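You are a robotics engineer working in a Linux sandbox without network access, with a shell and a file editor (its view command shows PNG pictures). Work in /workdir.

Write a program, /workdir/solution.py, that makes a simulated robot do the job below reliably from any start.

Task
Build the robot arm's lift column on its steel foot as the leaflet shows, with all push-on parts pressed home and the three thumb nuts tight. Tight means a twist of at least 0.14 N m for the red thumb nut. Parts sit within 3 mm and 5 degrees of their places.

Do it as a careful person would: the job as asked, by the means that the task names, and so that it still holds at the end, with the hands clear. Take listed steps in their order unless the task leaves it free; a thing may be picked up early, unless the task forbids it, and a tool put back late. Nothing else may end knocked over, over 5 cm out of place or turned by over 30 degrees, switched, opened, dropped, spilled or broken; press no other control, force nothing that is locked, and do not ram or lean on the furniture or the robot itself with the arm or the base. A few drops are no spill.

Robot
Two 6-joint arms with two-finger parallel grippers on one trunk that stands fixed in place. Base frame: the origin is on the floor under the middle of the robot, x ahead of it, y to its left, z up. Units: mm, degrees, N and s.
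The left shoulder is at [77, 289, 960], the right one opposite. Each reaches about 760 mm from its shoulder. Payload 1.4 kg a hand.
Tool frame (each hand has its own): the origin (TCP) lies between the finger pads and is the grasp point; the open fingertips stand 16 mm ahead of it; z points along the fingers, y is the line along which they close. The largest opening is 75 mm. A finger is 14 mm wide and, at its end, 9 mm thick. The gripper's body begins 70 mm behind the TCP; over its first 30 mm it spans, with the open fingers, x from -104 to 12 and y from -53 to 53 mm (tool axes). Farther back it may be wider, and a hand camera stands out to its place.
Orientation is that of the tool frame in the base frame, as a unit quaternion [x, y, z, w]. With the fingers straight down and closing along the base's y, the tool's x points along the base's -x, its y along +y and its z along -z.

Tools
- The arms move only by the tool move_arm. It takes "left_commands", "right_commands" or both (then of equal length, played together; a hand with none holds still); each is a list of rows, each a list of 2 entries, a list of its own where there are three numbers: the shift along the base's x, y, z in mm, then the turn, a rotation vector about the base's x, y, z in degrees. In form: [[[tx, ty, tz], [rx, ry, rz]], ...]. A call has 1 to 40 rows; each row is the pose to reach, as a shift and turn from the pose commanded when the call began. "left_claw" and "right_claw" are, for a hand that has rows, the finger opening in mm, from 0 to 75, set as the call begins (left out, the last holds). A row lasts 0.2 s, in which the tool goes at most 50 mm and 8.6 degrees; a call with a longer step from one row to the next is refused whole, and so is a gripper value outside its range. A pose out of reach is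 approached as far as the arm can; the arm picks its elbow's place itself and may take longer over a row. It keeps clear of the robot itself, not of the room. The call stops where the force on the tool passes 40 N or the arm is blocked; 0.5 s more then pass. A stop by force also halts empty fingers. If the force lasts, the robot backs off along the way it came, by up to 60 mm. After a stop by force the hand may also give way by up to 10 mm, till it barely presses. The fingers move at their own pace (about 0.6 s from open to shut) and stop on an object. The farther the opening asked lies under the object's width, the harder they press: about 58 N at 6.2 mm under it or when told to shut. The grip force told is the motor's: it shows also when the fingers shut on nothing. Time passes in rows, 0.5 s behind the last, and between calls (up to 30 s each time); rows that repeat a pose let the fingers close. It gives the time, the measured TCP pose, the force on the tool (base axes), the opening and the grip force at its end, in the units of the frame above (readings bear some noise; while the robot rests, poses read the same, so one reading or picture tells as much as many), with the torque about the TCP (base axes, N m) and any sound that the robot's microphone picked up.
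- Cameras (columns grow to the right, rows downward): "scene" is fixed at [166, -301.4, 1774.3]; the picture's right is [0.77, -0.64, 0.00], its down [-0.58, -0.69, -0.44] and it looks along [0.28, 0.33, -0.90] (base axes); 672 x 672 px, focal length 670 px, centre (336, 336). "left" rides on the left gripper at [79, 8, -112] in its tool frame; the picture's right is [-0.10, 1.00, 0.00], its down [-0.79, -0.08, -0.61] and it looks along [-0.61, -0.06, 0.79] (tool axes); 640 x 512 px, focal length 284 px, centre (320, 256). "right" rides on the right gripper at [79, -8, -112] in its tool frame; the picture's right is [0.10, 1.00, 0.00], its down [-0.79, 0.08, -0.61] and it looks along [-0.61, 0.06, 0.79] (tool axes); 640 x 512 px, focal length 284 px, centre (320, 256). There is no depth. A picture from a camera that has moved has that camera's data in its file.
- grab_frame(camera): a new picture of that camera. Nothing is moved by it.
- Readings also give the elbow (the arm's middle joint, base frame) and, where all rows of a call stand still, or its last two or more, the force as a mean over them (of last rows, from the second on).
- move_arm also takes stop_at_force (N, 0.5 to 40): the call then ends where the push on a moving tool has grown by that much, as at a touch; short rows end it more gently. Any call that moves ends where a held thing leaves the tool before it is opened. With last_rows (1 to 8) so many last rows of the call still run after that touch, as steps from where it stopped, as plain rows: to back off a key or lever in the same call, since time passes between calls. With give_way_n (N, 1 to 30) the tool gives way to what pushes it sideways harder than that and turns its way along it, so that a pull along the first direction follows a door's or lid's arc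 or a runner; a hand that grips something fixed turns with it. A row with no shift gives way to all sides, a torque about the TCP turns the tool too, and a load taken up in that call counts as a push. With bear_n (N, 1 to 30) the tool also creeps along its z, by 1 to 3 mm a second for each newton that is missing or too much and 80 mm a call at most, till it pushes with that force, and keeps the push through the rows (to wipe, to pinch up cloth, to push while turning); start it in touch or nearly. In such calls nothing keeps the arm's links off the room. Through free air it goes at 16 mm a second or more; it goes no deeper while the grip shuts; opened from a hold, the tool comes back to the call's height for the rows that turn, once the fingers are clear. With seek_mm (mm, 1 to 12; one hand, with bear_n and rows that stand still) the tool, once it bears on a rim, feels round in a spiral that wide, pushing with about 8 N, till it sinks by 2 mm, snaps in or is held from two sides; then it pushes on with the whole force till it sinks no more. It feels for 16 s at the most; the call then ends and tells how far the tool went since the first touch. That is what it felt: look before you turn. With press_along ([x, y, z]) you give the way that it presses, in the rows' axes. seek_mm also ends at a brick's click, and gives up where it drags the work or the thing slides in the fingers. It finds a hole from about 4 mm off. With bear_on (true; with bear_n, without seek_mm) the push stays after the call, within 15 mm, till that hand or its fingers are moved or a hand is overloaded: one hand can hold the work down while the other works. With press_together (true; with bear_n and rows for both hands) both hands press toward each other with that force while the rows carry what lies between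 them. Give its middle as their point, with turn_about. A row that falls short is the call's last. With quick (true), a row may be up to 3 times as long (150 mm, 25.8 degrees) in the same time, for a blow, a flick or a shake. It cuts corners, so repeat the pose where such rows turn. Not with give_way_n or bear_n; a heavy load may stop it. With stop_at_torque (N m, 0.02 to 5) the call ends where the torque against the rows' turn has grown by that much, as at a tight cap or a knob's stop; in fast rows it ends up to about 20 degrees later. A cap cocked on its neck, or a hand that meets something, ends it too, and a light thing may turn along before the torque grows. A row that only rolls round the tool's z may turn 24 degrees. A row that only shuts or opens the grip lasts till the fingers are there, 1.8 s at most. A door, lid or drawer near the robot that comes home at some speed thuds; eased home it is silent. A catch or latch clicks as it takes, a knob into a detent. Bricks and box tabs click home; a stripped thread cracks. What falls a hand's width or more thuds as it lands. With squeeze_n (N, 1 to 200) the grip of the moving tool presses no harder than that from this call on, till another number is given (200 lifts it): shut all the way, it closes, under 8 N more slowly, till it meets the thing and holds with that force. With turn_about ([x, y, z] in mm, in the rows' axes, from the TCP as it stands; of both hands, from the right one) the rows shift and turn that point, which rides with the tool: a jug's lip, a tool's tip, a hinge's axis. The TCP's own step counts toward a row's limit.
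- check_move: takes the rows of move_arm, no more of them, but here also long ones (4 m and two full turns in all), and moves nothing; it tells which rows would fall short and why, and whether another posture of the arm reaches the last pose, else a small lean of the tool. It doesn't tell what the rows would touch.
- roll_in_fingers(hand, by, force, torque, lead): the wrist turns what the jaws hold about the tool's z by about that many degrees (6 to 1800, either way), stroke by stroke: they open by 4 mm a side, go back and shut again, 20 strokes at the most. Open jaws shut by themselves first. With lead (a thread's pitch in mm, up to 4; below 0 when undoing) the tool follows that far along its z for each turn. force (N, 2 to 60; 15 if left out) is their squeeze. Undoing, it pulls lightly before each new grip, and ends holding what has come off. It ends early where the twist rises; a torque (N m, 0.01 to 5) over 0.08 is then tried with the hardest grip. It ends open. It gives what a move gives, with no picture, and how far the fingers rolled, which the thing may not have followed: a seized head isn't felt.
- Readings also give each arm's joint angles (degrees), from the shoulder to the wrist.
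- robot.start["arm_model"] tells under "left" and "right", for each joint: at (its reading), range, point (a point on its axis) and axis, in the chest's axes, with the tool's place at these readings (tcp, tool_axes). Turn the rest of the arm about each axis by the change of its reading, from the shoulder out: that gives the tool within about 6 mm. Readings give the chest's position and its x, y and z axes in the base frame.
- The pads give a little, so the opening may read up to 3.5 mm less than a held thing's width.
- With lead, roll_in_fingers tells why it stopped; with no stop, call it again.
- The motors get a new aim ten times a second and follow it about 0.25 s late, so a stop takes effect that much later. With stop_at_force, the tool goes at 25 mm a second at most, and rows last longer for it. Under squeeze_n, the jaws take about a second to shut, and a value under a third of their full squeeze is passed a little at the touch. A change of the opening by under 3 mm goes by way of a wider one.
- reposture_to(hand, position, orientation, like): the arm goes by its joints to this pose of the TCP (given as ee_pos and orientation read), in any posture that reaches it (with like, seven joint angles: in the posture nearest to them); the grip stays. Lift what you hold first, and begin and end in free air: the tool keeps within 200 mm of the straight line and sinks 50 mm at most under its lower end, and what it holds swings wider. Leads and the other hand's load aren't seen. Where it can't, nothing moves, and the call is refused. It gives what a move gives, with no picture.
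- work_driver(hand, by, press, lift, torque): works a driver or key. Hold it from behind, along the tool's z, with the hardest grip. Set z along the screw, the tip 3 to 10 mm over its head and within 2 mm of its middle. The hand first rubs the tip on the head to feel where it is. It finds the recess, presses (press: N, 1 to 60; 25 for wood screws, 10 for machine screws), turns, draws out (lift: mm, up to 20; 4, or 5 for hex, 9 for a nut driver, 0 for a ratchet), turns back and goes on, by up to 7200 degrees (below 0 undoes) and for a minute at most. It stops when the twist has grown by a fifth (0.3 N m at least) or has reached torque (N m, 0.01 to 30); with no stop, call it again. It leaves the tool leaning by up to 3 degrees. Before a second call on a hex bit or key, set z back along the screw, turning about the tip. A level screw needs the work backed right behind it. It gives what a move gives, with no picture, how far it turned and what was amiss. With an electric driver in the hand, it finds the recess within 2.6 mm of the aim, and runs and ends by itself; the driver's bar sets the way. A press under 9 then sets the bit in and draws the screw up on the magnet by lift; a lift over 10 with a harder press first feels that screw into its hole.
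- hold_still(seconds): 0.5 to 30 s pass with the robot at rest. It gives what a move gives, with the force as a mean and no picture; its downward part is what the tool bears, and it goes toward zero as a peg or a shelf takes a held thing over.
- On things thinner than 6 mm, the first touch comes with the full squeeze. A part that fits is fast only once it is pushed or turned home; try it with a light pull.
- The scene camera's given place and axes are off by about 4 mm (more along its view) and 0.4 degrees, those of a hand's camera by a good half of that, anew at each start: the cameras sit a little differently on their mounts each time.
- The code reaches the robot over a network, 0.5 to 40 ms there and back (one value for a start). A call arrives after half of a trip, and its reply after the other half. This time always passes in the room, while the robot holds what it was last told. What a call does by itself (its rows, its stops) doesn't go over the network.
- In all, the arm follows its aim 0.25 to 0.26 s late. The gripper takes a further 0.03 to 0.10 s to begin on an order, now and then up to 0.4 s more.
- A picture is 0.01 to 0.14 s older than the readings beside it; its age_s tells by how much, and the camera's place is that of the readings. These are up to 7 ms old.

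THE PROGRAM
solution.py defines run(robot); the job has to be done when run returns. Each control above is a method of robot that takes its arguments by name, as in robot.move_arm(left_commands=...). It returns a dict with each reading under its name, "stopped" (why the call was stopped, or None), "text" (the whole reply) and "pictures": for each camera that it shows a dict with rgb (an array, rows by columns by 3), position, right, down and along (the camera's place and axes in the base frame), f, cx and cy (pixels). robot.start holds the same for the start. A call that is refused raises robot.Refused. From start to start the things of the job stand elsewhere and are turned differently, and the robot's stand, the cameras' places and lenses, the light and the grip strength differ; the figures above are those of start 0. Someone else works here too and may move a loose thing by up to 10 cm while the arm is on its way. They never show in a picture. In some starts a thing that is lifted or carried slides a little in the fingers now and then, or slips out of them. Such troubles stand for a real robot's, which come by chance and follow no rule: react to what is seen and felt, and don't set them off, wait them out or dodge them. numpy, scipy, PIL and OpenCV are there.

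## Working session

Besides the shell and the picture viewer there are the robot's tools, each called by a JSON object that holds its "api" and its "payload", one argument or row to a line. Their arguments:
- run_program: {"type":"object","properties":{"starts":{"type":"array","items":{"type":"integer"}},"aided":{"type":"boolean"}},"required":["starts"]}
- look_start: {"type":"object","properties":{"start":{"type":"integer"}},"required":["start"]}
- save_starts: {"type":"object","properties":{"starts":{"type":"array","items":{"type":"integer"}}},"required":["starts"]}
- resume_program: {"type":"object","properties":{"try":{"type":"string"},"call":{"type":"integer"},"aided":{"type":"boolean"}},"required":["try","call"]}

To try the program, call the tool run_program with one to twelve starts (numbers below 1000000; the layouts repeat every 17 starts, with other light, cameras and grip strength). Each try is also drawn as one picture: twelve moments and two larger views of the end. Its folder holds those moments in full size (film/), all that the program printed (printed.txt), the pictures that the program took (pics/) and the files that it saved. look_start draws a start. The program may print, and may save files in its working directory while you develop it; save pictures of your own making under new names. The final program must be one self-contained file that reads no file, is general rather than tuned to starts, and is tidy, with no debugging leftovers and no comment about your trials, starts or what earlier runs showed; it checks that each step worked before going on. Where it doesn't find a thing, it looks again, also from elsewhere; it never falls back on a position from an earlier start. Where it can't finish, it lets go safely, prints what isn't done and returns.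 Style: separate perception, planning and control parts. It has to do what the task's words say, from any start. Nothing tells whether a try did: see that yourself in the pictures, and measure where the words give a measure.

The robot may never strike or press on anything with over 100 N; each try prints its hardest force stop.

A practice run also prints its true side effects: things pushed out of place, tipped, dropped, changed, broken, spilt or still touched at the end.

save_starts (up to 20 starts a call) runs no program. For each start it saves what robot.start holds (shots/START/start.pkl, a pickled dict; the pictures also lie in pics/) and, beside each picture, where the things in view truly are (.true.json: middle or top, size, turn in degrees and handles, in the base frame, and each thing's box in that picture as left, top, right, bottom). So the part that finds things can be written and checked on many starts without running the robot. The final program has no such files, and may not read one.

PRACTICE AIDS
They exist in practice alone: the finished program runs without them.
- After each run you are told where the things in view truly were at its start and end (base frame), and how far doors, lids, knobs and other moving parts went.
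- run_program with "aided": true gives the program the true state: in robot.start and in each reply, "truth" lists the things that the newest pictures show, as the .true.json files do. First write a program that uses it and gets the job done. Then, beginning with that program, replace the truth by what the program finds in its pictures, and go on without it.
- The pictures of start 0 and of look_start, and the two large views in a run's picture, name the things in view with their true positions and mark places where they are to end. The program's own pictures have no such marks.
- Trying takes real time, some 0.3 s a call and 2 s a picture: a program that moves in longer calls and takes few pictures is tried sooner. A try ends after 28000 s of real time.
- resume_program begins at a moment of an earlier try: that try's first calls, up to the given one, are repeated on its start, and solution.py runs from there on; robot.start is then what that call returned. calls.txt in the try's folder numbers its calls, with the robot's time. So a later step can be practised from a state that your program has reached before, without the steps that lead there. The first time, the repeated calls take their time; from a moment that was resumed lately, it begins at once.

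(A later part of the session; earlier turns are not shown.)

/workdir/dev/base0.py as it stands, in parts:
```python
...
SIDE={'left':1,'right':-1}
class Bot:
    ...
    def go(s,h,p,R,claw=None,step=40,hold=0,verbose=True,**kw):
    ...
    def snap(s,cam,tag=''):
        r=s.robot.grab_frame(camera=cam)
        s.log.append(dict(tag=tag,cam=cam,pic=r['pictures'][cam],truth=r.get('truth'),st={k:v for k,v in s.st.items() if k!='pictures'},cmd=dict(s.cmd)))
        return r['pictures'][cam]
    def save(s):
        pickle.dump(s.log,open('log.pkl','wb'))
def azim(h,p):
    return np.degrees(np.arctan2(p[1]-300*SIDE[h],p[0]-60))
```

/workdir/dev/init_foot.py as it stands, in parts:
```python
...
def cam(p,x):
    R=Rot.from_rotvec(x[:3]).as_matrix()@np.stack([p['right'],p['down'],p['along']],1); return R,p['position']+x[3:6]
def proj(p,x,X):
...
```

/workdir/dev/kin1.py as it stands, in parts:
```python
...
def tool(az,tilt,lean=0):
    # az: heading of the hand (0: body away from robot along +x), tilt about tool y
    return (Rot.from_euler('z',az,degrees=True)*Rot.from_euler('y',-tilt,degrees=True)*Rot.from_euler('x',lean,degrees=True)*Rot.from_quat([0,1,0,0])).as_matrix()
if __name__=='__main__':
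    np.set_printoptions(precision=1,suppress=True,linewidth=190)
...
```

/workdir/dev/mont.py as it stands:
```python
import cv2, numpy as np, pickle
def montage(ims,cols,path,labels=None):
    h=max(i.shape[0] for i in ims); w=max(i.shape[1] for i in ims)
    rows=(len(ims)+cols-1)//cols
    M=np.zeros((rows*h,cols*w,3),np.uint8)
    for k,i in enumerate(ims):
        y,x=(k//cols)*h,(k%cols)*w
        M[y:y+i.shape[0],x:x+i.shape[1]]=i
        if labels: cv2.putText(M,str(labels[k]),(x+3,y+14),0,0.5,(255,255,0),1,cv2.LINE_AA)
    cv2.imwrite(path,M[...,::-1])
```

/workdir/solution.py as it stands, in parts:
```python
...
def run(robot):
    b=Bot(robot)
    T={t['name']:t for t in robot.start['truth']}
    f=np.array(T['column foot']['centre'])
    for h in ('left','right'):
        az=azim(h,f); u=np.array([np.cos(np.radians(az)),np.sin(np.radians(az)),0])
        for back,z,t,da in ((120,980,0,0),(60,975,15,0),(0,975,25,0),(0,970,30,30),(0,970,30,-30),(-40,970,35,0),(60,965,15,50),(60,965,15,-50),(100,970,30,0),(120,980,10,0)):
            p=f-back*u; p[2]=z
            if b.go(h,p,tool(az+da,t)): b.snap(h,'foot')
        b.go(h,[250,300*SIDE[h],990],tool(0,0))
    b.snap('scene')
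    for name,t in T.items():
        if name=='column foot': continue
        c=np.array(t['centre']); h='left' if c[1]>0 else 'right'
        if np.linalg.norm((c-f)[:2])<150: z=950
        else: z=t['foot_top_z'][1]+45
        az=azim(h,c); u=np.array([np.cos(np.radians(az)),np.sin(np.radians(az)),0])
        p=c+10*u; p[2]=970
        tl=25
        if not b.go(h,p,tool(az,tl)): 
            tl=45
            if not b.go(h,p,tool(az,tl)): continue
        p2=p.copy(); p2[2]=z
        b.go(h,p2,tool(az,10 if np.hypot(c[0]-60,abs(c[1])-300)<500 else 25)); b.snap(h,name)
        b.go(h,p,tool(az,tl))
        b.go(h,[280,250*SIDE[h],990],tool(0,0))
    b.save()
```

```bash
cd /workdir/dev; cat > eng.py <<'EOF'
import numpy as np, cv2
from scipy.spatial.transform import Rotation

def turn(v):
    return Rotation.from_rotvec(np.radians(v)).as_matrix()
def pose(p=(0,0,0),R=None):
    T=np.eye(4); T[:3,3]=p
    if R is not None: T[:3,:3]=R
    return T
def inv(T):
    return pose(-T[:3,:3].T@T[:3,3],T[:3,:3].T)
def apply(T,P):
    return np.asarray(P)@T[:3,:3].T+T[:3,3]
def nudge(T,d):
    return T@pose(d[:3],turn(d[3:6]))
def gap(A,B):
    D=inv(A)@B
    return np.r_[D[:3,3],np.degrees(Rotation.from_matrix(D[:3,:3]).as_rotvec())]
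def box(x0,x1,y0,y1,z0,z1):
    return (np.array([[x0,y0],[x1,y0],[x1,y1],[x0,y1]],float),z0,z1)

class Shape:
    def __init__(s,cyls=(),prisms=(),rings=(),lines=(),step=2.0,like=None):
        s.cyls=np.array(cyls,float).reshape(-1,5); s.prisms=list(prisms)
        K=max([len(o) for o,_,_ in s.prisms]+[1])+2
        s.planes=np.zeros((len(s.prisms),K,4)); s.planes[...,3]=1
        P=[];T=[];N=[]; s.counts=[]
        it=iter(like.counts) if like else None
        def count(n):
            n=next(it) if it else int(n); s.counts.append(n); return n
        def line(a,b,out):
            a=np.array(a,float);b=np.array(b,float)
            L=np.linalg.norm(b-a); n=count(np.clip(L/step,1,24)); t=(np.arange(n)+.5)/n
            P.append(a+t[:,None]*(b-a)); T.append(np.tile((b-a)/L,(n,1))); N.append(np.tile(out,(n,1)))
        def circle(x,y,r,z,up):
            n=count(np.clip(6.28*r/step,14,40)); a=(np.arange(n)+.5)/n*2*np.pi; c,sn=np.cos(a),np.sin(a)
            P.append(np.c_[x+r*c,y+r*sn,z+0*a]); T.append(np.c_[-sn,c,0*a]); N.append(np.c_[c,sn,0*a-up] if up else np.c_[0*a,0*a,0*a+1])
        for i,(o,z0,z1) in enumerate(s.prisms):
            e=np.roll(o,-1,0)-o; n=np.c_[e[:,1],-e[:,0]]/np.linalg.norm(e,axis=1)[:,None]
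            s.planes[i,:len(o)]=np.c_[n,np.zeros(len(o)),(n*o).sum(1)]
            s.planes[i,-2]=[0,0,1,z1]; s.planes[i,-1]=[0,0,-1,-z0]
            for k in range(len(o)):
                line([*o[k],z1],[*(o[k]+e[k]),z1],[*n[k],-1]); line([*o[k],z0],[*(o[k]+e[k]),z0],[*n[k],1])
                line([*o[k],z0],[*o[k],z1],[*(n[k]+n[k-1]),0])
        for x,y,r,z0,z1 in s.cyls:
            circle(x,y,r,z1,1); circle(x,y,r,z0,-1)
        for x,y,r,z in rings: circle(x,y,r,z,0)
        for a,b in lines: line(a,b,[0,0,0])
        P,T,N=np.vstack(P),np.vstack(T),np.vstack(N)
        s.keep=like.keep if like else ~s.holds(P+0.3*N)
        s.P,s.T=P[s.keep],T[s.keep]
        s.side=[(i,(k+.5)/n,sg) for i,c in enumerate(s.cyls) for n in [count(np.clip((c[4]-c[3])/step,1,16))] for k in range(n) for sg in (-1,1)]
        s.side=np.array(s.side).reshape(-1,3)
    def holds(s,P,m=0.05):
        c=s.cyls
        a=((np.hypot(P[:,None,0]-c[:,0],P[:,None,1]-c[:,1])<c[:,2]-m)&(P[:,None,2]>c[:,3]+m)&(P[:,None,2]<c[:,4]-m)).any(1)
        d=np.einsum('mkj,nj->nmk',s.planes[...,:3],P)-s.planes[...,3]
        return a|(d<-m).all(2).any(1)
    def edges(s,eye):
        c=s.cyls[s.side[:,0].astype(int)]
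        d=eye[:2]-c[:,:2]; D=np.maximum(np.hypot(*d.T),c[:,2]+1e-3)
        a=np.arctan2(d[:,1],d[:,0])+s.side[:,2]*np.arccos(c[:,2]/D)
        P=np.c_[c[:,0]+c[:,2]*np.cos(a),c[:,1]+c[:,2]*np.sin(a),c[:,3]+s.side[:,1]*(c[:,4]-c[:,3])]
        return np.vstack([s.P,P]),np.vstack([s.T,np.tile([0,0,1.],(len(P),1))])
    def hides(s,eye,P,m=0.12):
        D=P-eye; hid=np.zeros(len(P),bool)
        with np.errstate(divide='ignore',invalid='ignore'):
            if len(s.cyls):
                c=s.cyls; o=eye[:2]-c[:,:2]
                A=(D[:,:2]**2).sum(1)[:,None]; B=D[:,:2]@o.T; C=(o**2).sum(1)-(c[:,2]-m)**2
                root=np.sqrt(B*B-A*C)
                ta=(c[:,3]+m-eye[2])/D[:,2:]; tb=(c[:,4]-m-eye[2])/D[:,2:]
                lo=np.maximum(np.maximum((-B-root)/A,np.minimum(ta,tb)),0); hi=np.minimum(np.minimum((-B+root)/A,np.maximum(ta,tb)),1)
                hid|=(lo<hi).any(1)
            if len(s.prisms):
                n=s.planes[...,:3]; den=np.einsum('mkj,nj->nmk',n,D); num=s.planes[...,3]-m-n@eye
                t=num/den
                lo=np.where(den<0,t,0).max(2).clip(0); hi=np.minimum(np.where(den>0,t,1).min(2),1)
                hid|=(lo<hi).any(1)
        return hid

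class View:
    def __init__(s,pic):
        s.rgb=pic['rgb']; s.f=pic['f']; s.c=np.array([pic['cx'],pic['cy']])-0.5
        U,_,V=np.linalg.svd(np.stack([pic['right'],pic['down'],pic['along']],1))
        s.read=pose(pic['position'],U@V); s.T=s.read.copy()
        s.img=cv2.GaussianBlur(s.rgb.astype(np.float32),(0,0),0.6)
        s.mask=np.zeros(s.rgb.shape[:2],bool)
    def pix(s,Y):
        return Y[...,:2]/Y[...,2:]*s.f+s.c
    def project(s,P):
        return s.pix(apply(inv(s.T),P))
    def ray(s,uv):
        uv=np.asarray(uv,float)
        return np.concatenate([(uv-s.c)/s.f,np.ones(uv.shape[:-1]+(1,))],-1)@s.T[:3,:3].T
    def hit(s,uv,z):
        r=s.ray(uv); return s.T[:3,3]+r*((z-s.T[2,3])/r[...,2:])
    def sample(s,uv):
        return cv2.remap(s.img,uv.astype(np.float32),None,cv2.INTER_LINEAR,borderMode=cv2.BORDER_REPLICATE)
    def outline(s,shape,T,others=()):
        eye=apply(inv(T),s.T[:3,3]); P,D=shape.edges(eye)
        C=inv(s.T)@T; Y=apply(C,P); Y[:,2]=np.maximum(Y[:,2],1e-3); uv=s.pix(Y)
        h,w=s.mask.shape
        ok=(Y[:,2]>15)&(uv[:,0]>3)&(uv[:,0]<w-4)&(uv[:,1]>3)&(uv[:,1]<h-4)
        idx=np.flatnonzero(ok); idx=idx[~s.mask[uv[idx,1].astype(int),uv[idx,0].astype(int)]]
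        idx=idx[~shape.hides(eye,P[idx])]
        for sh,To in others:
            Ti=inv(To); idx=idx[~sh.hides(apply(Ti,s.T[:3,3]),apply(Ti@T,P[idx]))]
        t=s.pix(Y[idx]+0.1*D[idx]@C[:3,:3].T)-uv[idx]; t/=np.linalg.norm(t,axis=1)[:,None]+1e-12
        return idx,P[idx],uv[idx],np.c_[t[:,1],-t[:,0]]
    def profile(s,uv,n,reach):
        off=np.arange(-reach-1,reach+1.01,0.5); t=np.c_[-n[:,1],n[:,0]]
        grid=uv[:,None]+off[:,None]*n[:,None]
        v=sum(s.sample(grid+k*t[:,None]) for k in (-1,0,1))/3
        g=np.linalg.norm(v[:,2:]-v[:,:-2],axis=2)/(v[:,1:-1].mean(2)+60)*100
        return off[1:-1],g
    def find(s,uv,n,reach):
        off,g=s.profile(uv,n,reach)
        peak=(g[:,1:-1]>=g[:,:-2])&(g[:,1:-1]>g[:,2:])
        score=np.where(peak,np.sqrt(g[:,1:-1]),0)*np.exp(-0.5*(off[1:-1]/(0.7*reach))**2)
        k=score.argmax(1)+1; r=np.arange(len(uv))
        a,b,c=g[r,k-1],g[r,k],g[r,k+1]
        d=off[k]+0.25*(a-c)/np.minimum(a-2*b+c,-1e-6)
        w=np.where(score.max(1)>0,np.clip((b-4)/12,0,1),0)
        return np.where(w>0,d,0),w

def draw(view,items,scale=3,crop=None,color=(255,0,255)):
    x0,y0,x1,y1=crop or (0,0,view.rgb.shape[1],view.rgb.shape[0])
    im=cv2.resize(view.rgb[y0:y1,x0:x1],None,fx=scale,fy=scale,interpolation=cv2.INTER_CUBIC)
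    for i,(sh,T) in enumerate(items):
        _,_,uv,_=view.outline(sh,T,items[:i]+items[i+1:])
        for u in uv: cv2.circle(im,(int(round(((u[0]-x0+.5)*scale-.5)*8)),int(round(((u[1]-y0+.5)*scale-.5)*8))),8,color,-1,cv2.LINE_AA,3)
    return im
EOF
cat > footfit.py <<'EOF'
from eng import *
from mont import *
import sys
np.set_printoptions(precision=2,suppress=True,linewidth=190)
D0=dict(y0=-71,th=8,rx=60,ry=60,sr=11,sz=73,rr=5,rz=174.5,tr=3,pi=21.7,po=24.8,pz=19.5,g=9,tw=12,ty0=-61.5,ty1=-44.5,tz=51,hw=9,h1=-58.5,h2=-47.5,ht=1.8,hz=59)
def foot(d,like=None):
    globals().update({'_'+k:v for k,v in d.items()})
    c=[]
    for x,y in ((_rx,0),(-_rx,0),(0,_ry)):
        c+=[(x,y,_sr,_th,_sz),(x,y,_rr,_sz,_rz),(x,y,_tr,_rz,192)]
    p=[box(-85,85,_y0,_y0+150,0,_th),box(-_po,-_pi,-_po,_po,_th,_pz),box(_pi,_po,-_po,_po,_th,_pz),box(-_po,_po,_pi,_po,_th,_pz),box(-_po,-_g,-_po,-_pi,_th,_pz),box(_g,_po,-_po,-_pi,_th,_pz),
       box(-_tw,_tw,_ty0,_ty1,_th,_tz),box(-_hw,_hw,_h1-_ht,_h1+_ht,_tz,_hz),box(-_hw,_hw,_h2-_ht,_h2+_ht,_tz,_hz)]
    return Shape(c,p,like=like)
def handmask(hand):
    m=np.zeros((512,640),np.uint8)
    poly=np.array([(243,219),(250,235),(250,382),(315,375),(315,345),(392,338),(383,203),(392,203),(440,265),(500,305),(540,345),(500,420),(480,440),(440,512),(210,512),(175,450),(108,355),(140,315),(205,270),(236,219)])
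    if hand=='right': poly=np.c_[640-poly[:,0],poly[:,1]]
    cv2.fillPoly(m,[poly],1); return cv2.dilate(m,np.ones((15,15)))>0
def jac(view,Y,n):
    # d(n.uv)/d(camera-frame point)
    return view.f/Y[:,2:]*np.c_[n,-(n*Y[:,:2]).sum(1)/Y[:,2]]
def coarse(view,sh,T,rot=6):
    best=None
    gx=cv2.Sobel(view.img,-1,1,0)/8; gy=cv2.Sobel(view.img,-1,0,1)/8
    norm=(view.img.mean(2)+60)/100
    maps=[]
    for a in np.arange(8)*np.pi/8:
        g=np.linalg.norm(gx*np.cos(a)+gy*np.sin(a),axis=2)/norm; h=np.linalg.norm(-gx*np.sin(a)+gy*np.cos(a),axis=2)/norm
        m=np.clip((g-h)/12,0,1); m[view.mask]=0; maps.append(cv2.GaussianBlur(m,(0,0),1.5))
    maps=np.array(maps)
    _,P,uv,n=view.outline(sh,T); Y=apply(inv(view.T)@T,P)[::3]; k=(np.round(np.arctan2(n[::3,1],n[::3,0])/np.pi*8).astype(int))%8
    g=np.arange(-rot,rot+.1,0.5); G=np.stack(np.meshgrid(g,g,g[::2]),-1).reshape(-1,3)
    u=view.pix(Y@Rotation.from_rotvec(np.radians(G)).as_matrix()).round().astype(int)
    sc=maps[k,u[...,1].clip(0,511),u[...,0].clip(0,639)].mean(1)
    view.T=view.T@pose(R=turn(G[sc.argmax()])); return sc.max()
def refine(view,sh,T,sched=(8,6,6,4,4,3,3,2,2,1.5)):
    for reach in sched:
        _,P,uv,n=view.outline(sh,T); d,w=view.find(uv,n,reach)
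        Y=apply(inv(view.T)@T,P); j=jac(view,Y,n); J=-np.c_[j,np.radians(np.cross(Y,j))]
        x=np.zeros(6)
        for it in range(4):
            W=w/(1+((d-J@x)/(0.3*reach))**2)
            x=np.linalg.solve(J.T@(W[:,None]*J)+np.eye(6)*0.05,J.T@(W*d))
        view.T=nudge(view.T,x)
    return (w*(abs(d)<0.8)).mean()
if __name__=='__main__':
    sh=foot(D0); V=[]
    for s in (1,4,13):
        L=pickle.load(open(f'../runs/003_start{s}/log.pkl','rb'))
        for l in L:
            if l['tag']!='foot': continue
            t=[t for t in l['truth'] if t['name']=='column foot'][0]
            T=pose([*t['centre'][:2],742],turn([0,0,t['yaw']]))@pose([0,-4,0])
            v=View(l['pic']); v.mask=handmask(l['cam']); c=coarse(v,sh,T); q=refine(v,sh,T)
            print(s,l['cam'],round(c,2),round(q,2),gap(v.read,v.T)); V.append((v,T,q,s,l))
    pickle.dump([(v.T,T,q) for v,T,q,_,_ in V],open('footposes.pkl','wb'))
    montage([draw(V[i][0],[(sh,V[i][1])],3,(160,0,480,300)) for i in (6,7,12,25)],2,'../tmp/a.png')
EOF
time python3 footfit.py
```

```text
1 left 0.42 0.62 [-6.52 -2.66 -6.49 -0.93  3.72 -0.96]
1 left 0.44 0.58 [-6.18 -0.14 -7.64 -0.6   3.42 -1.  ]
1 left 0.42 0.58 [-5.87  2.04 -5.75 -0.26  2.69 -0.72]
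1 left 0.38 0.5 [-5.   -0.53 -6.97 -1.57  2.82 -0.98]
1 left 0.36 0.39 [ 2.16  0.55 -3.34  0.19  0.24  0.27]
1 left 0.35 0.55 [-4.33  3.09 -5.72  0.1   2.71 -0.94]
1 left 0.44 0.56 [-4.15 -5.62 -6.8  -2.55  2.56 -1.55]
1 left 0.38 0.57 [-7.2   4.65 -6.66  1.36  3.13 -1.43]
1 left 0.42 0.53 [-3.04 -1.52 -7.28 -0.78  2.78 -1.03]
1 left 0.42 0.6 [-5.87 -2.73 -7.45 -0.93  3.3  -0.88]
1 right 0.47 0.62 [16.54 -4.43 -3.3  -0.78 -4.54  1.21]
1 right 0.44 0.55 [12.89 -3.39 -4.75 -0.8  -3.86  1.19]
1 right 0.42 0.51 [12.77 -0.83 -4.   -0.41 -3.22  0.95]
1 right 0.4 0.4 [ 6.12 -1.82 -8.83 -0.22 -1.49  1.36]
1 right 0.37 0.42 [13.56 -2.82 -4.6  -1.9  -3.89  1.31]
1 right 0.35 0.39 [ 2.73 -2.11 -3.   -0.37  1.13 -0.56]
1 right 0.42 0.54 [13.37  3.33 -3.68  1.78 -3.35  1.77]
1 right 0.43 0.54 [ 9.24 -9.06 -2.78 -3.1  -3.16  2.13]
1 right 0.44 0.55 [16.6  -4.95 -6.43 -1.1  -4.19  0.86]
1 right 0.47 0.6 [16.21 -4.06 -4.17 -0.74 -4.46  1.08]
4 left 0.4 0.43 [-11.96  -3.69  -8.28  -2.08   3.71  -1.71]
4 left 0.39 0.4 [-9.95 -2.27 -9.49 -2.09  3.01 -1.82]
4 left 0.38 0.4 [-14.13   1.15  -9.91  -1.71   3.41  -1.42]
4 left 0.34 0.36 [-8.71 -0.35 -8.66 -2.29  2.07 -2.32]
4 left 0.36 0.31 [-2.86  2.26 -1.51 -0.11  0.75 -1.04]
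4 left 0.27 0.31 [-5.8   3.72 -2.89 -0.42  2.28 -2.88]
4 left 0.39 0.45 [ -8.37  -6.18 -10.47  -3.43   1.7   -2.62]
4 left 0.34 0.42 [-16.88   5.26  -9.46   0.31   4.37  -0.93]
4 left 0.37 0.37 [-10.29   1.19 -10.15  -1.83   3.08  -1.94]
4 left 0.39 0.39 [-11.08  -1.29  -8.9   -1.87   3.36  -2.08]
4 right 0.49 0.59 [ 3.64 -3.48 -1.1  -1.7  -0.66 -2.91]
4 right 0.51 0.54 [ 0.69 -2.85 -2.52 -1.7  -0.05 -2.99]
4 right 0.46 0.46 [ 0.83 -0.18 -1.96 -1.38  0.3  -3.24]
4 right 0.46 0.48 [-1.23  3.29  1.62  0.18  0.22 -3.33]
4 right 0.39 0.39 [ 1.26 -2.93 -4.15 -2.46  0.37 -2.6 ]
4 right 0.36 0.48 [ 1.47  1.76 -1.16 -0.98  0.23 -2.97]
4 right 0.46 0.56 [-1.75  3.7  -0.42  0.69 -0.18 -3.14]
4 right 0.47 0.54 [-1.3  -8.97 -5.44 -3.33  1.07 -1.82]
4 right 0.46 0.52 [ 4.72 -3.96 -4.33 -2.08 -0.53 -3.32]
4 right 0.5 0.56 [ 3.55 -1.68 -1.21 -1.35 -0.5  -2.93]
13 left 0.44 0.63 [ -2.37  -2.17 -12.3   -0.33   1.74  -2.68]
13 left 0.39 0.61 [ -0.66  -0.8  -11.79  -0.1    1.67  -2.53]
13 left 0.38 0.57 [  0.29   2.32 -11.16   0.28   1.64  -2.27]
13 left 0.35 0.5 [-0.74  3.27 -8.57  0.4   2.03 -1.77]
13 left 0.38 0.56 [ -1.4    1.62 -10.91   0.19   1.3   -2.69]
13 left 0.3 0.35 [ 4.66 -2.13  1.87  1.33  0.71 -2.35]
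13 left 0.39 0.58 [ -0.84   2.33 -10.13   0.03   1.88  -1.94]
13 left 0.41 0.64 [ -4.06  -0.15 -11.91  -0.25   1.39  -2.72]
13 left 0.39 0.54 [ -1.67  -5.48 -13.11  -0.75   1.7   -2.4 ]
13 left 0.42 0.63 [ -1.62  -4.59 -12.73  -0.5    1.65  -2.56]
13 right 0.39 0.55 [-19.07  -5.54  -8.86   4.35   0.93   0.9 ]
13 right 0.38 0.56 [-18.53  -2.83  -8.62   4.51   0.54   0.97]
real	0m33.423s
user	0m27.491s
sys	0m6.048s
```

View /workdir/tmp/a.png

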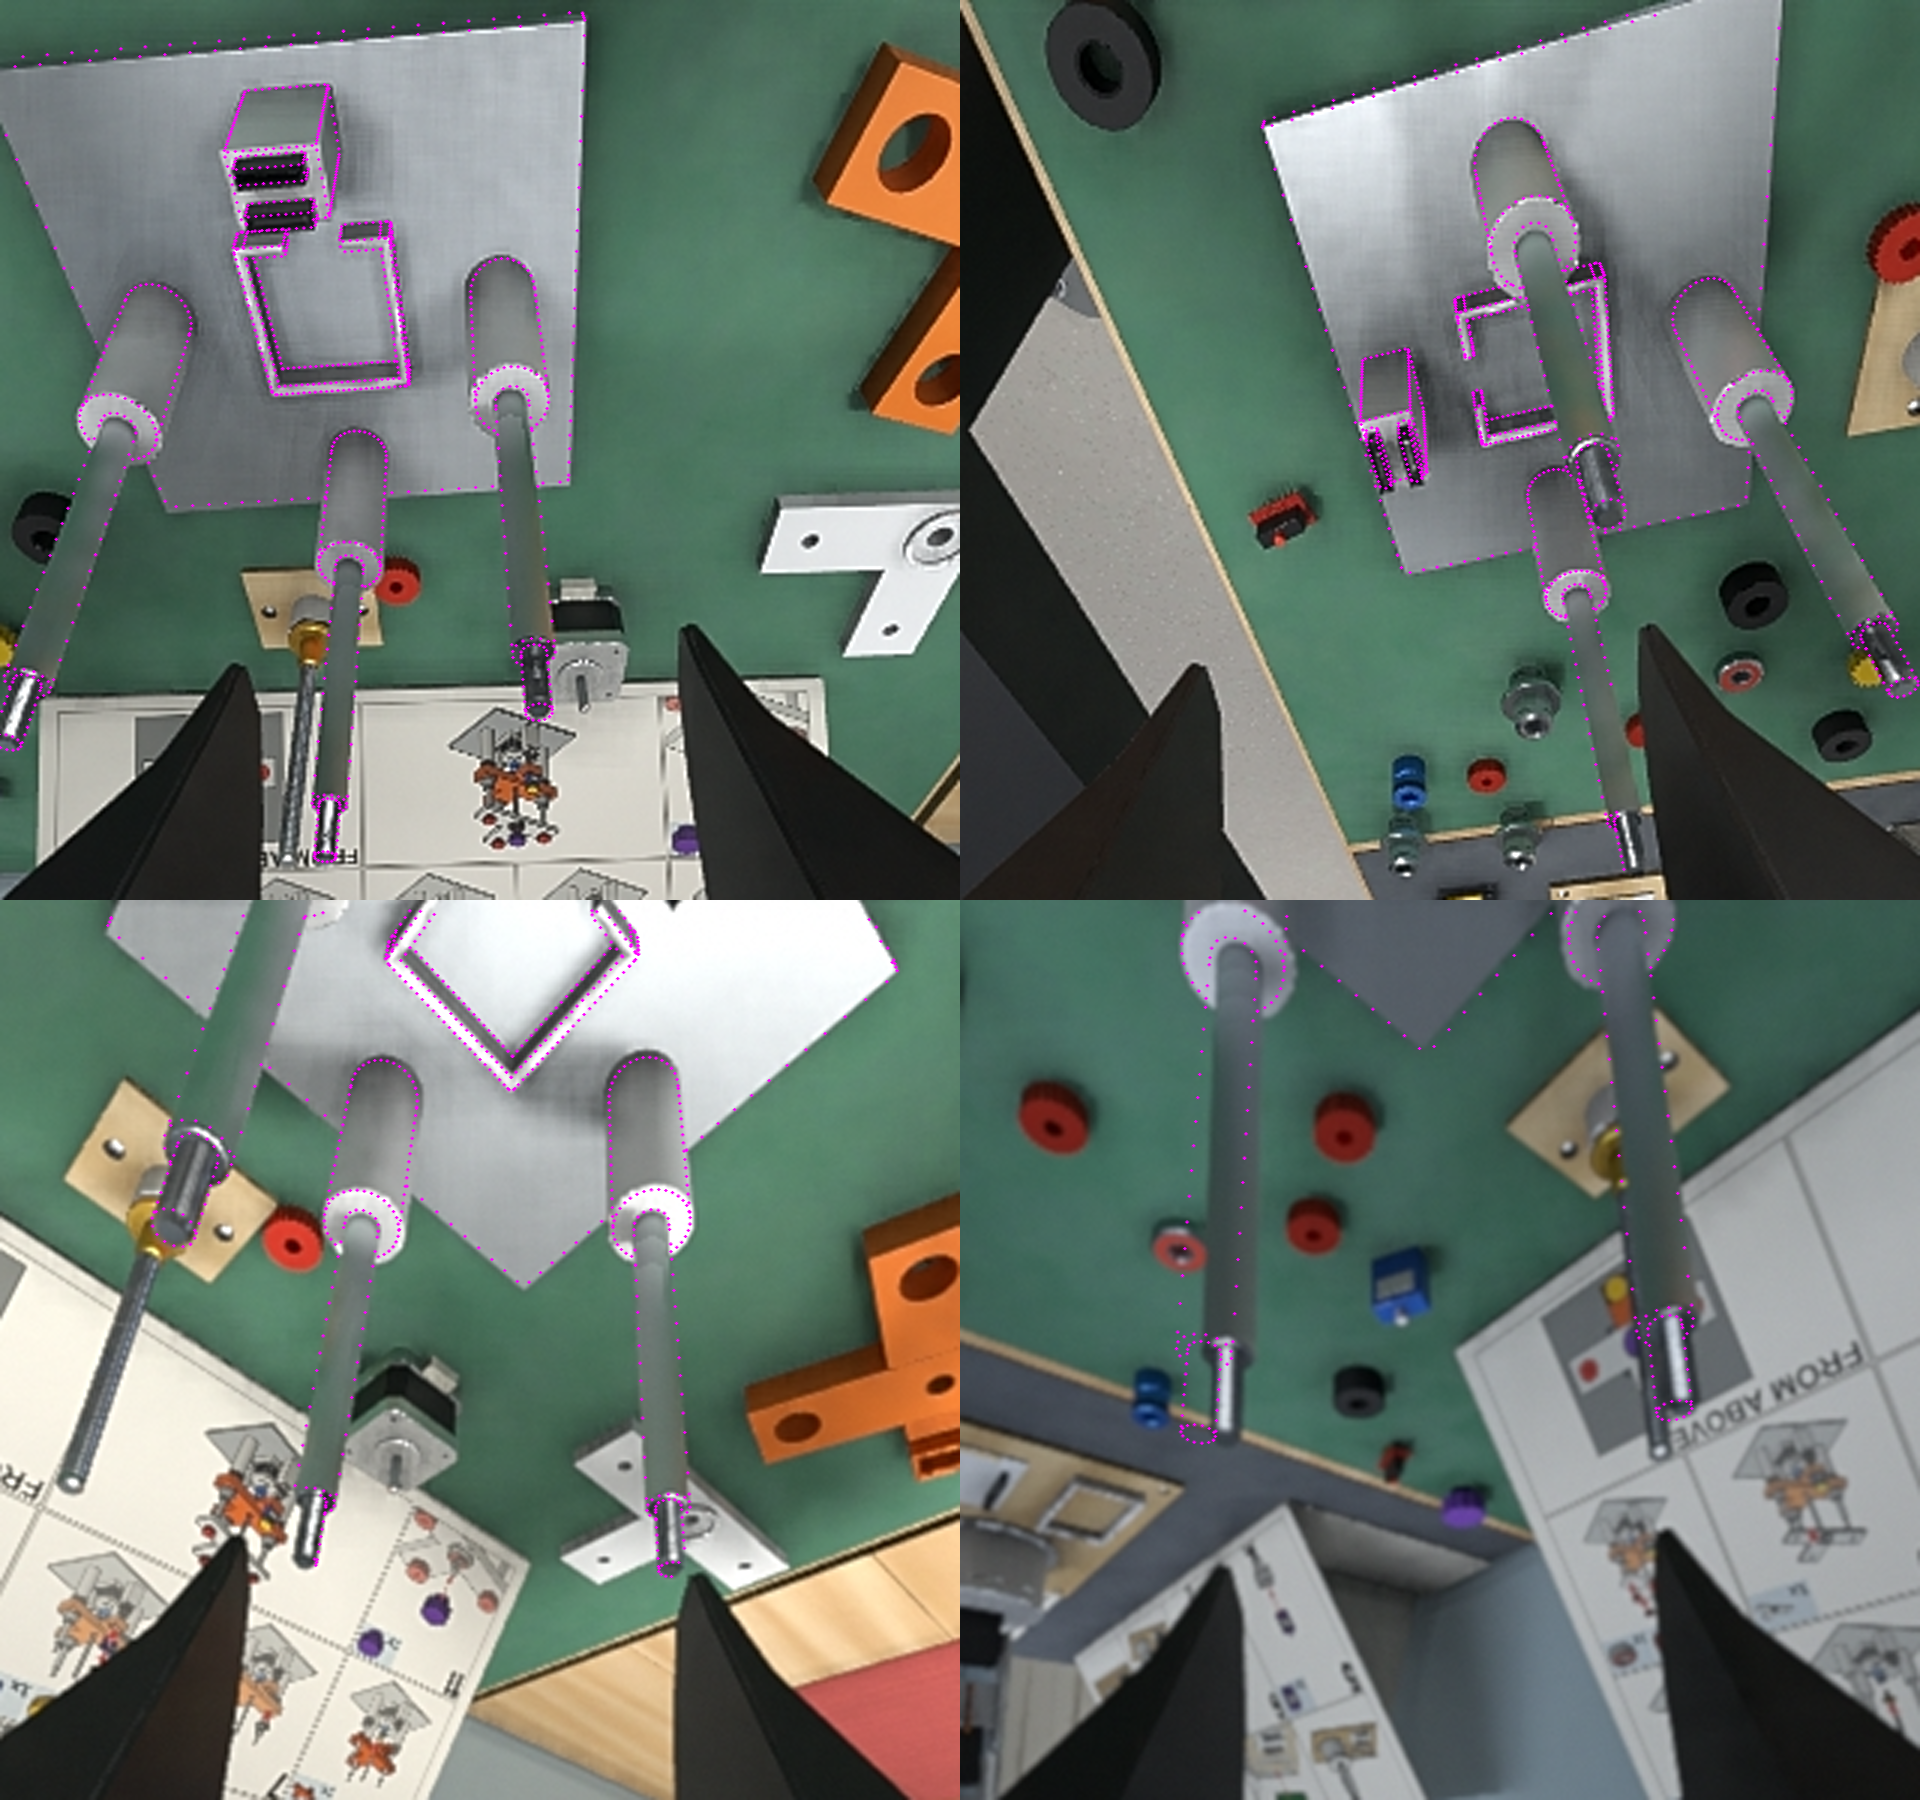

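```bash
cd /workdir/dev; cat > calib.py <<'EOF'
from footfit import *
def calib(build,dims,free,obs,sched=(3,2,2,1.5,1.5),prior=np.ones(6)*0.02,verbose=True,extra=None):
    """obs: list of [view,T]; the object's pose T is refined per view"""
    dims=dict(dims)
    for reach in sched:
        sh=build(dims); alts=[build({**dims,k:dims[k]+0.01},like=sh) for k in free]
        H=np.eye(len(free))*0.3; g=np.zeros(len(free)); keep=[]
        for o in obs:
            v,T=o[:2]; idx,P,uv,n=v.outline(sh,T,o[2] if len(o)>2 else ()); d,w=v.find(uv,n,reach); C=inv(v.T)@T; eye=inv(C)[:3,3]
            j=jac(v,apply(C,P),n)@C[:3,:3]; J=np.c_[j,np.radians(np.cross(P,j))]
            K=np.stack([((a.edges(eye)[0][idx]-P)*j).sum(1)/0.01 for a in alts],1)
            W=w/(1+(d/(0.4*reach))**2)
            A=np.linalg.inv(J.T@(W[:,None]*J)+np.diag(prior)); B=J.T@(W[:,None]*K); b=J.T@(W*d)
            H+=K.T@(W[:,None]*K)-B.T@A@B; g+=K.T@(W*d)-B.T@A@b; keep.append((A,B,b,(w*(abs(d)<.8)).mean()))
        x=np.linalg.solve(H,g)
        for k,dx in zip(free,x): dims[k]+=dx
        for o,(A,B,b,_) in zip(obs,keep): o[1]=nudge(o[1],A@(b-B@x))
    if verbose: print({k:round(float(v),2) for k,v in dims.items()},'q',np.round(np.mean([k[3] for k in keep]),3))
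    return dims
if __name__=='__main__':
    F=pickle.load(open('footposes.pkl','rb')); obs=[]; i=0
    for s in (1,4,13):
        for l in pickle.load(open(f'../runs/003_start{s}/log.pkl','rb')):
            if l['tag']!='foot': continue
            v=View(l['pic']); v.mask=handmask(l['cam']); v.T,T,q=F[i]; i+=1
            if q>0.42: obs.append([v,T])
    d=D0
    for it in range(4): d=calib(foot,d,list(D0),obs)
EOF
time python3 calib.py
```

```text
{'y0': -70.35, 'th': 6.92, 'rx': 58.48, 'ry': 58.45, 'sr': 12.14, 'sz': 74.13, 'rr': 4.84, 'rz': 174.46, 'tr': 2.8, 'pi': 21.54, 'po': 25.05, 'pz': 17.45, 'g': 9.24, 'tw': 12.88, 'ty0': -61.32, 'ty1': -43.91, 'tz': 51.77, 'hw': 8.49, 'h1': -57.47, 'h2': -47.19, 'ht': 1.79, 'hz': 60.1} q 0.756
{'y0': -70.32, 'th': 6.84, 'rx': 58.5, 'ry': 58.47, 'sr': 12.14, 'sz': 74.08, 'rr': 4.84, 'rz': 174.45, 'tr': 2.8, 'pi': 21.54, 'po': 25.06, 'pz': 17.38, 'g': 9.26, 'tw': 12.9, 'ty0': -61.34, 'ty1': -43.92, 'tz': 51.74, 'hw': 8.47, 'h1': -57.5, 'h2': -47.23, 'ht': 1.77, 'hz': 60.2} q 0.756
{'y0': -70.31, 'th': 6.83, 'rx': 58.51, 'ry': 58.47, 'sr': 12.14, 'sz': 74.07, 'rr': 4.84, 'rz': 174.46, 'tr': 2.79, 'pi': 21.54, 'po': 25.06, 'pz': 17.37, 'g': 9.26, 'tw': 12.9, 'ty0': -61.35, 'ty1': -43.92, 'tz': 51.73, 'hw': 8.47, 'h1': -57.5, 'h2': -47.23, 'ht': 1.77, 'hz': 60.19} q 0.756
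{'y0': -70.31, 'th': 6.83, 'rx': 58.51, 'ry': 58.48, 'sr': 12.14, 'sz': 74.07, 'rr': 4.84, 'rz': 174.47, 'tr': 2.79, 'pi': 21.55, 'po': 25.06, 'pz': 17.36, 'g': 9.26, 'tw': 12.9, 'ty0': -61.35, 'ty1': -43.92, 'tz': 51.71, 'hw': 8.48, 'h1': -57.5, 'h2': -47.23, 'ht': 1.77, 'hz': 60.19} q 0.756
real	0m19.034s
user	0m18.996s
sys	0m0.172s
```

```bash
cd /workdir/dev; cat > cal2.py <<'EOF'
from calib import *
import footfit
def foot2(d,like=None):
    g=type('o',(),d)
    c=[]
    for x,y in ((g.rx,0),(-g.rx,0),(0,g.ry)):
        c+=[(x,y,g.sr,g.th,g.sz),(x,y,g.rr,g.sz,g.rz),(x,y,g.tr,g.rz,g.top)]
    p=[box(-g.w,g.w,g.y0,g.y1,g.z0,g.th),box(-g.po,-g.pi,-g.po,g.po,g.th,g.pz),box(g.pi,g.po,-g.po,g.po,g.th,g.pz),box(-g.po,g.po,g.pi,g.po,g.th,g.pz),box(-g.po,-g.g,-g.po,-g.pi,g.th,g.pz),box(g.g,g.po,-g.po,-g.pi,g.th,g.pz),
       box(-g.tw,g.tw,g.ty0,g.ty1,g.th,g.tz),box(-g.hw,g.hw,g.h1-g.ht,g.h1+g.ht,g.tz,g.hz),box(-g.hw,g.hw,g.h2-g.ht,g.h2+g.ht,g.tz,g.hz)]
    return Shape(c,p,like=like)
D={'z0':0,'w':85,'y1':80,'top':192,'y0': -70, 'th': 6, 'rx': 58, 'ry': 58, 'sr': 12, 'sz': 73, 'rr': 4.84, 'rz': 173, 'tr': 2.79, 'pi': 21.55, 'po': 25.06, 'pz': 17.36, 'g': 9.26, 'tw': 12.9, 'ty0': -61, 'ty1': -43.5, 'tz': 51, 'hw': 8.48, 'h1': -57, 'h2': -47, 'ht': 1.77, 'hz': 59.5}
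if __name__=='__main__':
  for gam in (1,2.2):
   for S in (1,4,13):
    F=pickle.load(open('footposes.pkl','rb')); obs=[]; i=0
    for s in (1,4,13):
        for l in pickle.load(open(f'../runs/003_start{s}/log.pkl','rb')):
            if l['tag']!='foot': continue
            v=View(l['pic']); v.mask=handmask(l['cam']); v.T,T,q=F[i]; i+=1
            v.img=cv2.GaussianBlur(255*(v.rgb.astype(np.float32)/255)**gam,(0,0),0.6)
            if q>0.4 and s==S: obs.append([v,T])
    d=D
    print(gam,S,len(obs))
    for it in range(2): d=calib(foot2,d,[k for k in D if k not in('rx','th')],obs,verbose=it==1)
EOF
time python3 cal2.py
```

```text
1 1 18
{'z0': 5.18, 'w': 84.69, 'y1': 79.24, 'top': 188.93, 'y0': -69.88, 'th': 6.0, 'rx': 58.0, 'ry': 58.03, 'sr': 12.04, 'sz': 72.39, 'rr': 4.84, 'rz': 171.54, 'tr': 2.47, 'pi': 21.42, 'po': 24.82, 'pz': 16.56, 'g': 9.2, 'tw': 12.76, 'ty0': -60.66, 'ty1': -43.43, 'tz': 50.14, 'hw': 8.32, 'h1': -57.0, 'h2': -46.71, 'ht': 1.9, 'hz': 58.4} q 0.76
1 4 12
{'z0': 5.0, 'w': 84.79, 'y1': 79.19, 'top': 188.98, 'y0': -70.16, 'th': 6.0, 'rx': 58.0, 'ry': 58.03, 'sr': 12.05, 'sz': 72.34, 'rr': 4.72, 'rz': 171.43, 'tr': 2.6, 'pi': 21.33, 'po': 24.84, 'pz': 16.18, 'g': 9.19, 'tw': 12.76, 'ty0': -60.65, 'ty1': -43.47, 'tz': 49.99, 'hw': 8.22, 'h1': -56.94, 'h2': -46.82, 'ht': 1.61, 'hz': 58.5} q 0.71
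1 13 11
{'z0': 5.1, 'w': 84.58, 'y1': 79.04, 'top': 188.6, 'y0': -69.86, 'th': 6.0, 'rx': 58.0, 'ry': 57.99, 'sr': 12.01, 'sz': 72.15, 'rr': 4.8, 'rz': 171.08, 'tr': 2.66, 'pi': 21.31, 'po': 24.79, 'pz': 16.52, 'g': 9.06, 'tw': 12.89, 'ty0': -60.8, 'ty1': -43.44, 'tz': 50.04, 'hw': 8.55, 'h1': -56.86, 'h2': -46.75, 'ht': 1.71, 'hz': 58.65} q 0.792
2.2 1 18
{'z0': 5.18, 'w': 84.65, 'y1': 79.23, 'top': 189.06, 'y0': -69.87, 'th': 6.0, 'rx': 58.0, 'ry': 58.03, 'sr': 12.02, 'sz': 72.47, 'rr': 4.83, 'rz': 171.73, 'tr': 2.49, 'pi': 21.45, 'po': 24.83, 'pz': 16.73, 'g': 9.2, 'tw': 12.77, 'ty0': -60.64, 'ty1': -43.45, 'tz': 50.53, 'hw': 8.53, 'h1': -57.0, 'h2': -46.73, 'ht': 2.07, 'hz': 58.73} q 0.781
2.2 4 12
{'z0': 5.24, 'w': 84.6, 'y1': 79.17, 'top': 189.08, 'y0': -70.02, 'th': 6.0, 'rx': 58.0, 'ry': 58.01, 'sr': 12.0, 'sz': 72.52, 'rr': 4.76, 'rz': 171.77, 'tr': 2.72, 'pi': 21.44, 'po': 24.81, 'pz': 16.67, 'g': 9.1, 'tw': 12.76, 'ty0': -60.61, 'ty1': -43.44, 'tz': 50.41, 'hw': 8.53, 'h1': -56.84, 'h2': -46.78, 'ht': 1.99, 'hz': 58.81} q 0.743
2.2 13 11
{'z0': 5.17, 'w': 84.52, 'y1': 79.01, 'top': 188.58, 'y0': -69.88, 'th': 6.0, 'rx': 58.0, 'ry': 57.98, 'sr': 12.01, 'sz': 72.1, 'rr': 4.8, 'rz': 171.02, 'tr': 2.64, 'pi': 21.31, 'po': 24.83, 'pz': 16.58, 'g': 9.08, 'tw': 12.91, 'ty0': -60.76, 'ty1': -43.45, 'tz': 50.21, 'hw': 8.6, 'h1': -56.88, 'h2': -46.72, 'ht': 1.91, 'hz': 58.53} q 0.829
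real	0m37.699s
user	0m36.905s
sys	0m0.792s
```

```bash
cd /workdir/dev; cat > armfit.py <<'EOF'
from cal2 import *
from scipy.optimize import least_squares
FD={'z0':0,'w':84.8,'y1':79.3,'top':191.2,'y0': -70, 'th': 8, 'rx': 58, 'ry': 58, 'sr': 12, 'sz': 74.3, 'rr': 4.85, 'rz': 173.5, 'tr': 2.65, 'pi': 21.4, 'po': 24.8, 'pz': 18.5, 'g': 9.1, 'tw': 12.8, 'ty0': -60.7, 'ty1': -43.4, 'tz': 52.2, 'hw': 8.5, 'h1': -56.9, 'h2': -46.8, 'ht': 1.8, 'hz': 60.6}
def rz(a): return turn([0,0,a])
def ry(a): return turn([0,a,0])
def rx(a): return turn([a,0,0])
def fk(side,q):
    T=pose([60,300*side,959.9],rz(-side*q[0]))@pose([20,0,0],ry(q[1]))@pose([0,0,264],ry(q[2]-90))@pose([245,0,60],ry(q[3]-90))
    return T@pose([0,0,-74],rx(side*(q[4]-90)))@pose(R=rz(side*q[5]))@pose([-44,0,-166.3],ry(180))
if __name__=='__main__':
  sh=foot2(FD); F=pickle.load(open('footposes.pkl','rb')); i=0
  for s in (1,4,13):
    rows={'left':[],'right':[]}
    for l in pickle.load(open(f'../runs/003_start{s}/log.pkl','rb')):
        if l['tag']!='foot': continue
        v=View(l['pic']); v.mask=handmask(l['cam']); v.T,T,q=F[i]; i+=1
        q=refine(v,sh,T,(4,3,3,2,2,1.5,1.5)); h=l['cam']; st=l['st']
        E=pose(st[h+'_ee_pos'],Rotation.from_quat(st[h+'_orientation']).as_matrix())
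        j=np.array(st[h+'_joint angles'])[[0,1,3,4,5,6]]
        if q>0.55: rows[h].append((j,inv(E)@v.read,v.T,T,gap(fk(1 if h=='left' else -1,j),E)))
    for h,R in rows.items():
        if len(R)<4: continue
        side=1 if h=='left' else -1
        def res(x,prior=True):
            r=[gap(nudge(fk(side,j+x[:6])@C,x[6:12]),T@pose([x[12],x[13],0],rz(x[14]))@inv(T)@Tc) for j,C,Tc,T,_ in R]
            if not prior: return np.array(r)
            return np.r_[(np.array(r)*[1,1,1,4,4,4]).ravel(),x[:6]/3,x[6:9]/1.5,x[9:12]/0.2,x[12:]/0.4]
        o=least_squares(res,np.zeros(15))
        print(s,h,o.x); print(np.c_[res(o.x,False),[r[0] for r in R]]); print('fk',np.abs([r[4] for r in R]).max(0))
EOF
time python3 armfit.py
```

```text
1 left [ 0.71 -0.24  0.32 -0.25  2.27  3.03  2.11  1.26 -0.92  0.1   0.05 -0.08 -0.02  0.04 -0.32]
[[ -0.52   0.5    0.83  -0.16   0.28  -0.22  47.1   18.3   83.3   78.4   90.     0.2 ]
 [ -0.29   0.57   0.09   0.13   0.21  -0.07  47.4   17.3   85.2   62.6   90.1    0.3 ]
 [ -0.07  -0.17  -1.13   0.02  -0.27  -0.    47.3   21.7   80.5   53.    90.     0.1 ]
 [  0.78  -0.35   0.07   0.25  -0.08   0.08  50.6   19.6   85.4   49.3  105.9   29.4 ]
 [  1.42  -0.76  -0.02   0.19  -0.2    0.08  47.4   21.6   85.1   38.7   90.1    0.  ]
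 [ -0.88  -0.49  -0.4   -0.02  -0.04  -0.    47.3   18.9   84.9   66.3  101.3   48.6 ]
 [ -0.17   1.46   0.44   0.2    0.24  -0.    47.3   19.    84.7   66.7   78.9  -49.  ]
 [  1.29   0.12  -0.47  -0.17  -0.11   0.04  47.3   -4.6  113.5   41.6   89.9    0.  ]
 [ -0.62  -0.32   0.18  -0.29   0.05  -0.02  47.2    8.5   94.4   67.1   90.1   -0.2 ]]
fk [0.46 0.23 0.54 0.1  0.11 0.13]
1 right [ 1.07 -0.23  0.81 -0.65  2.77  3.95  1.96  1.04  0.25  0.02  0.11  0.01  0.03  0.06  0.47]
[[  1.15   0.02   0.47  -0.13  -0.26   0.21  44.2   12.5   90.5   77.    89.9    0.2 ]
 [ -0.27   0.62   0.09   0.09  -0.14   0.15  44.4   12.2   91.4   61.6   90.     0.4 ]
 [ -0.35   0.33  -0.24   0.14   0.19  -0.04  44.3   16.    88.3   50.8   90.     0.1 ]
 [ -0.36  -0.89   0.45  -0.07   0.07   0.02  47.5   14.    92.7   47.4  105.7   29.7 ]
 [  0.08  -0.43  -0.24   0.02   0.46  -0.24  44.3   16.1   92.4   36.7   90.5    0.1 ]
 [ -0.41   0.11  -0.21   0.1   -0.13   0.15  44.1   13.5   91.9   64.6   78.8  -49.  ]
 [ -0.64   0.54   0.84   0.06  -0.01   0.18  44.4   13.4   91.8   64.8  101.5   48.9 ]
 [  0.04   0.04  -0.32  -0.03   0.17  -0.33  44.3  -10.1  118.3   42.    90.2    0.  ]
 [  1.64   0.13  -0.73  -0.15  -0.18  -0.07  44.2    3.5  100.2   66.3   90.    -0.1 ]]
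fk [0.28 0.41 0.48 0.08 0.07 0.1 ]
4 left [ 1.07 -1.37  1.67 -1.66  2.19  4.17 -0.42  1.53 -2.59  0.07 -0.01 -0.01 -0.01  0.05 -0.33]
[[  0.99   2.81   1.53   0.23   0.1   -0.48  48.7   21.    79.7   79.4   89.9    0.2 ]
 [  0.37  -0.38  -0.43  -0.17  -0.03  -0.01  48.7   20.1   81.2   63.7   89.9    0.2 ]
 [  0.68  -1.15  -0.67  -0.05  -0.09   0.07  48.8   24.4   76.7   54.2   90.     0.4 ]
 [  0.35  -1.14  -0.28   0.    -0.25   0.23  51.7   21.9   82.6   49.7  105.5   29.4 ]
 [ -1.05  -0.    -0.93  -0.06  -0.33   0.13  48.9   21.5   81.3   67.4  101.3   49.  ]
 [ -1.53   0.54  -0.37   0.14   0.58   0.03  48.6   21.4   81.3   67.2   78.6  -48.8 ]]
fk [0.29 0.64 0.41 0.11 0.11 0.09]
4 right [ 1.42 -0.26  0.72 -1.61  2.17 -1.92 -0.31  0.36  0.18  0.03  0.09  0.07  0.07  0.11  0.85]
[[  1.24   0.22   0.37  -0.19  -0.27   0.3   42.6   10.6   92.9   76.5   90.     0.1 ]
 [  0.04  -0.18  -0.13   0.03  -0.15   0.15  42.8    9.7   94.5   60.9   90.3    0.2 ]
 [ -0.71  -0.58  -0.83   0.11   0.16   0.05  42.7   13.7   91.1   50.3   90.3    0.4 ]
 [ -0.54   0.25   0.71   0.19   0.13  -0.02  39.2   11.8   95.6   46.8   74.5  -29.7 ]
 [ -1.2   -0.34   0.82  -0.03   0.16  -0.12  46.1   11.7   95.6   46.8  106.    29.7 ]
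 [ -0.26  -0.43  -0.27   0.04   0.31  -0.24  42.7   13.9   95.3   36.    90.4    0.2 ]
 [ -0.34   0.29   0.39   0.21  -0.19   0.1   42.6   11.1   94.9   64.    78.9  -48.9 ]
 [ -0.02   0.33  -0.49  -0.04   0.03   0.06  42.6   10.9   95.    64.   101.4   48.8 ]
 [  0.67   0.12  -0.46  -0.14   0.07  -0.24  42.7  -12.5  120.1   42.6   90.3    0.3 ]
 [  0.96   0.48  -0.03  -0.13  -0.11   0.09  42.7    0.9  102.8   66.1   90.1   -0.1 ]]
fk [0.58 0.39 0.33 0.1  0.12 0.14]
13 left [-0.78  0.34 -0.78  1.36 -0.25  2.19  1.48  0.8  -1.92  0.13  0.04 -0.05 -0.   -0.05  0.1 ]
[[ -0.38  -0.02   0.8   -0.27   0.22   0.    24.6   -5.9  110.1   75.8   89.8    0.2 ]
 [  0.1    0.79  -0.39  -0.     0.14  -0.09  24.7   -6.8  111.2   60.8   90.     0.1 ]
 [  0.25   0.01  -0.32   0.12   0.1    0.02  24.7   -3.1  109.5   48.7   90.     0.1 ]
 [  0.37  -0.81  -0.22   0.19  -0.12   0.08  29.1   -4.6  113.    45.9  106.    30.5 ]
 [ -0.48  -0.72  -0.51   0.09  -0.02  -0.02  20.3   -4.8  113.2   45.8   73.8  -30.2 ]
 [ -0.54   0.53  -0.68   0.03  -0.32  -0.    24.9   -5.1  111.9   63.5  101.2   49.  ]
 [  0.56   0.87   0.12   0.03   0.09   0.03  24.7   -5.   111.9   63.6   78.7  -49.  ]
 [  0.21  -0.86   0.17   0.05  -0.11  -0.05  24.7  -30.2  131.3   49.1   90.    -0.1 ]
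 [  0.58   0.56   0.16  -0.03   0.07  -0.06  24.9  -15.5  116.9   68.4   90.1    0.1 ]]
fk [0.38 0.37 0.46 0.13 0.1  0.15]
real	0m7.145s
user	0m7.087s
sys	0m0.215s
```

```bash
cd /workdir; cat > solution.py <<'EOF'
import sys; sys.path.insert(0,'/workdir/dev')
from base0 import *
def run(robot):
    sys.stdout=open('log.txt','w')
    b=Bot(robot)
    T={t['name']:t for t in robot.start['truth']}
    f=np.array(T['column foot']['centre'])
    for h in ('left','right'): b.go(h,[270,300*SIDE[h],990],tool(0,0))
    for h in ('left','right'):
        az=azim(h,f); u=np.array([np.cos(np.radians(az)),np.sin(np.radians(az)),0])
        for back,z,t,da in ((120,980,10,0),(60,975,20,40),(60,975,20,-40)):
            p=f-back*u; p[2]=z
            if b.go(h,p,tool(az+da,t)): b.snap(h,'foot')
        b.go(h,[270,300*SIDE[h],990],tool(0,0))
    if f[0]>400:
        for hd in (-90,-45,0,45,90):
            b.go('left',[330,280,900],tool(hd,0),claw=75); b.snap('scene','hand')
        for hd in (90,0):
            b.go('left',[330,280,900],tool(hd,0),claw=0,hold=4); b.snap('scene','hand')
        for w in (0,15,30,45,60,75):
            b.go('left',[480,250,850],tool(0,20),claw=w,hold=5); b.snap('left','fingers')
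        b.go('left',[330,200,980],tool(0,0))
        b.go('left',[330,150,980],tool(-30,10))
        b.go('right',[330,-150,1020],tool(60,55)); b.snap('right','hand')
        for hd in (-90,-60,0,30,60):
            b.go('left',[330,100,970],tool(hd,0)); b.snap('right','hand')
    else:
        x0=T['threaded spindle']['centre'][0]+69; y0=T['threaded spindle']['centre'][1]+60
        for s,ys in ((290,(60,-20)),(230,(-20,60,130))):
            for y in ys:
                P=np.array([x0+0.5*s,y0+y,742+0.866*s])+50*np.array([-0.866,0,0.5])
                if b.go('left',P,tool(0,60)): b.snap('left','leaf')
        b.go('left',[400,200,1010],tool(0,30))
        b.go('left',[270,300,990],tool(0,0))
        b.go('right',[400,-150,1010],tool(0,30))
        for s,ys in ((290,(-80,-150)),(240,(-150,-80,0))):
            for y in ys:
                P=np.array([x0+0.5*s,y0+y,742+0.866*s])+50*np.array([-0.866,0,0.5])
                if b.go('right',P,tool(0,55)): b.snap('right','leaf')
    b.save()
EOF
```

```text
(no output)
```

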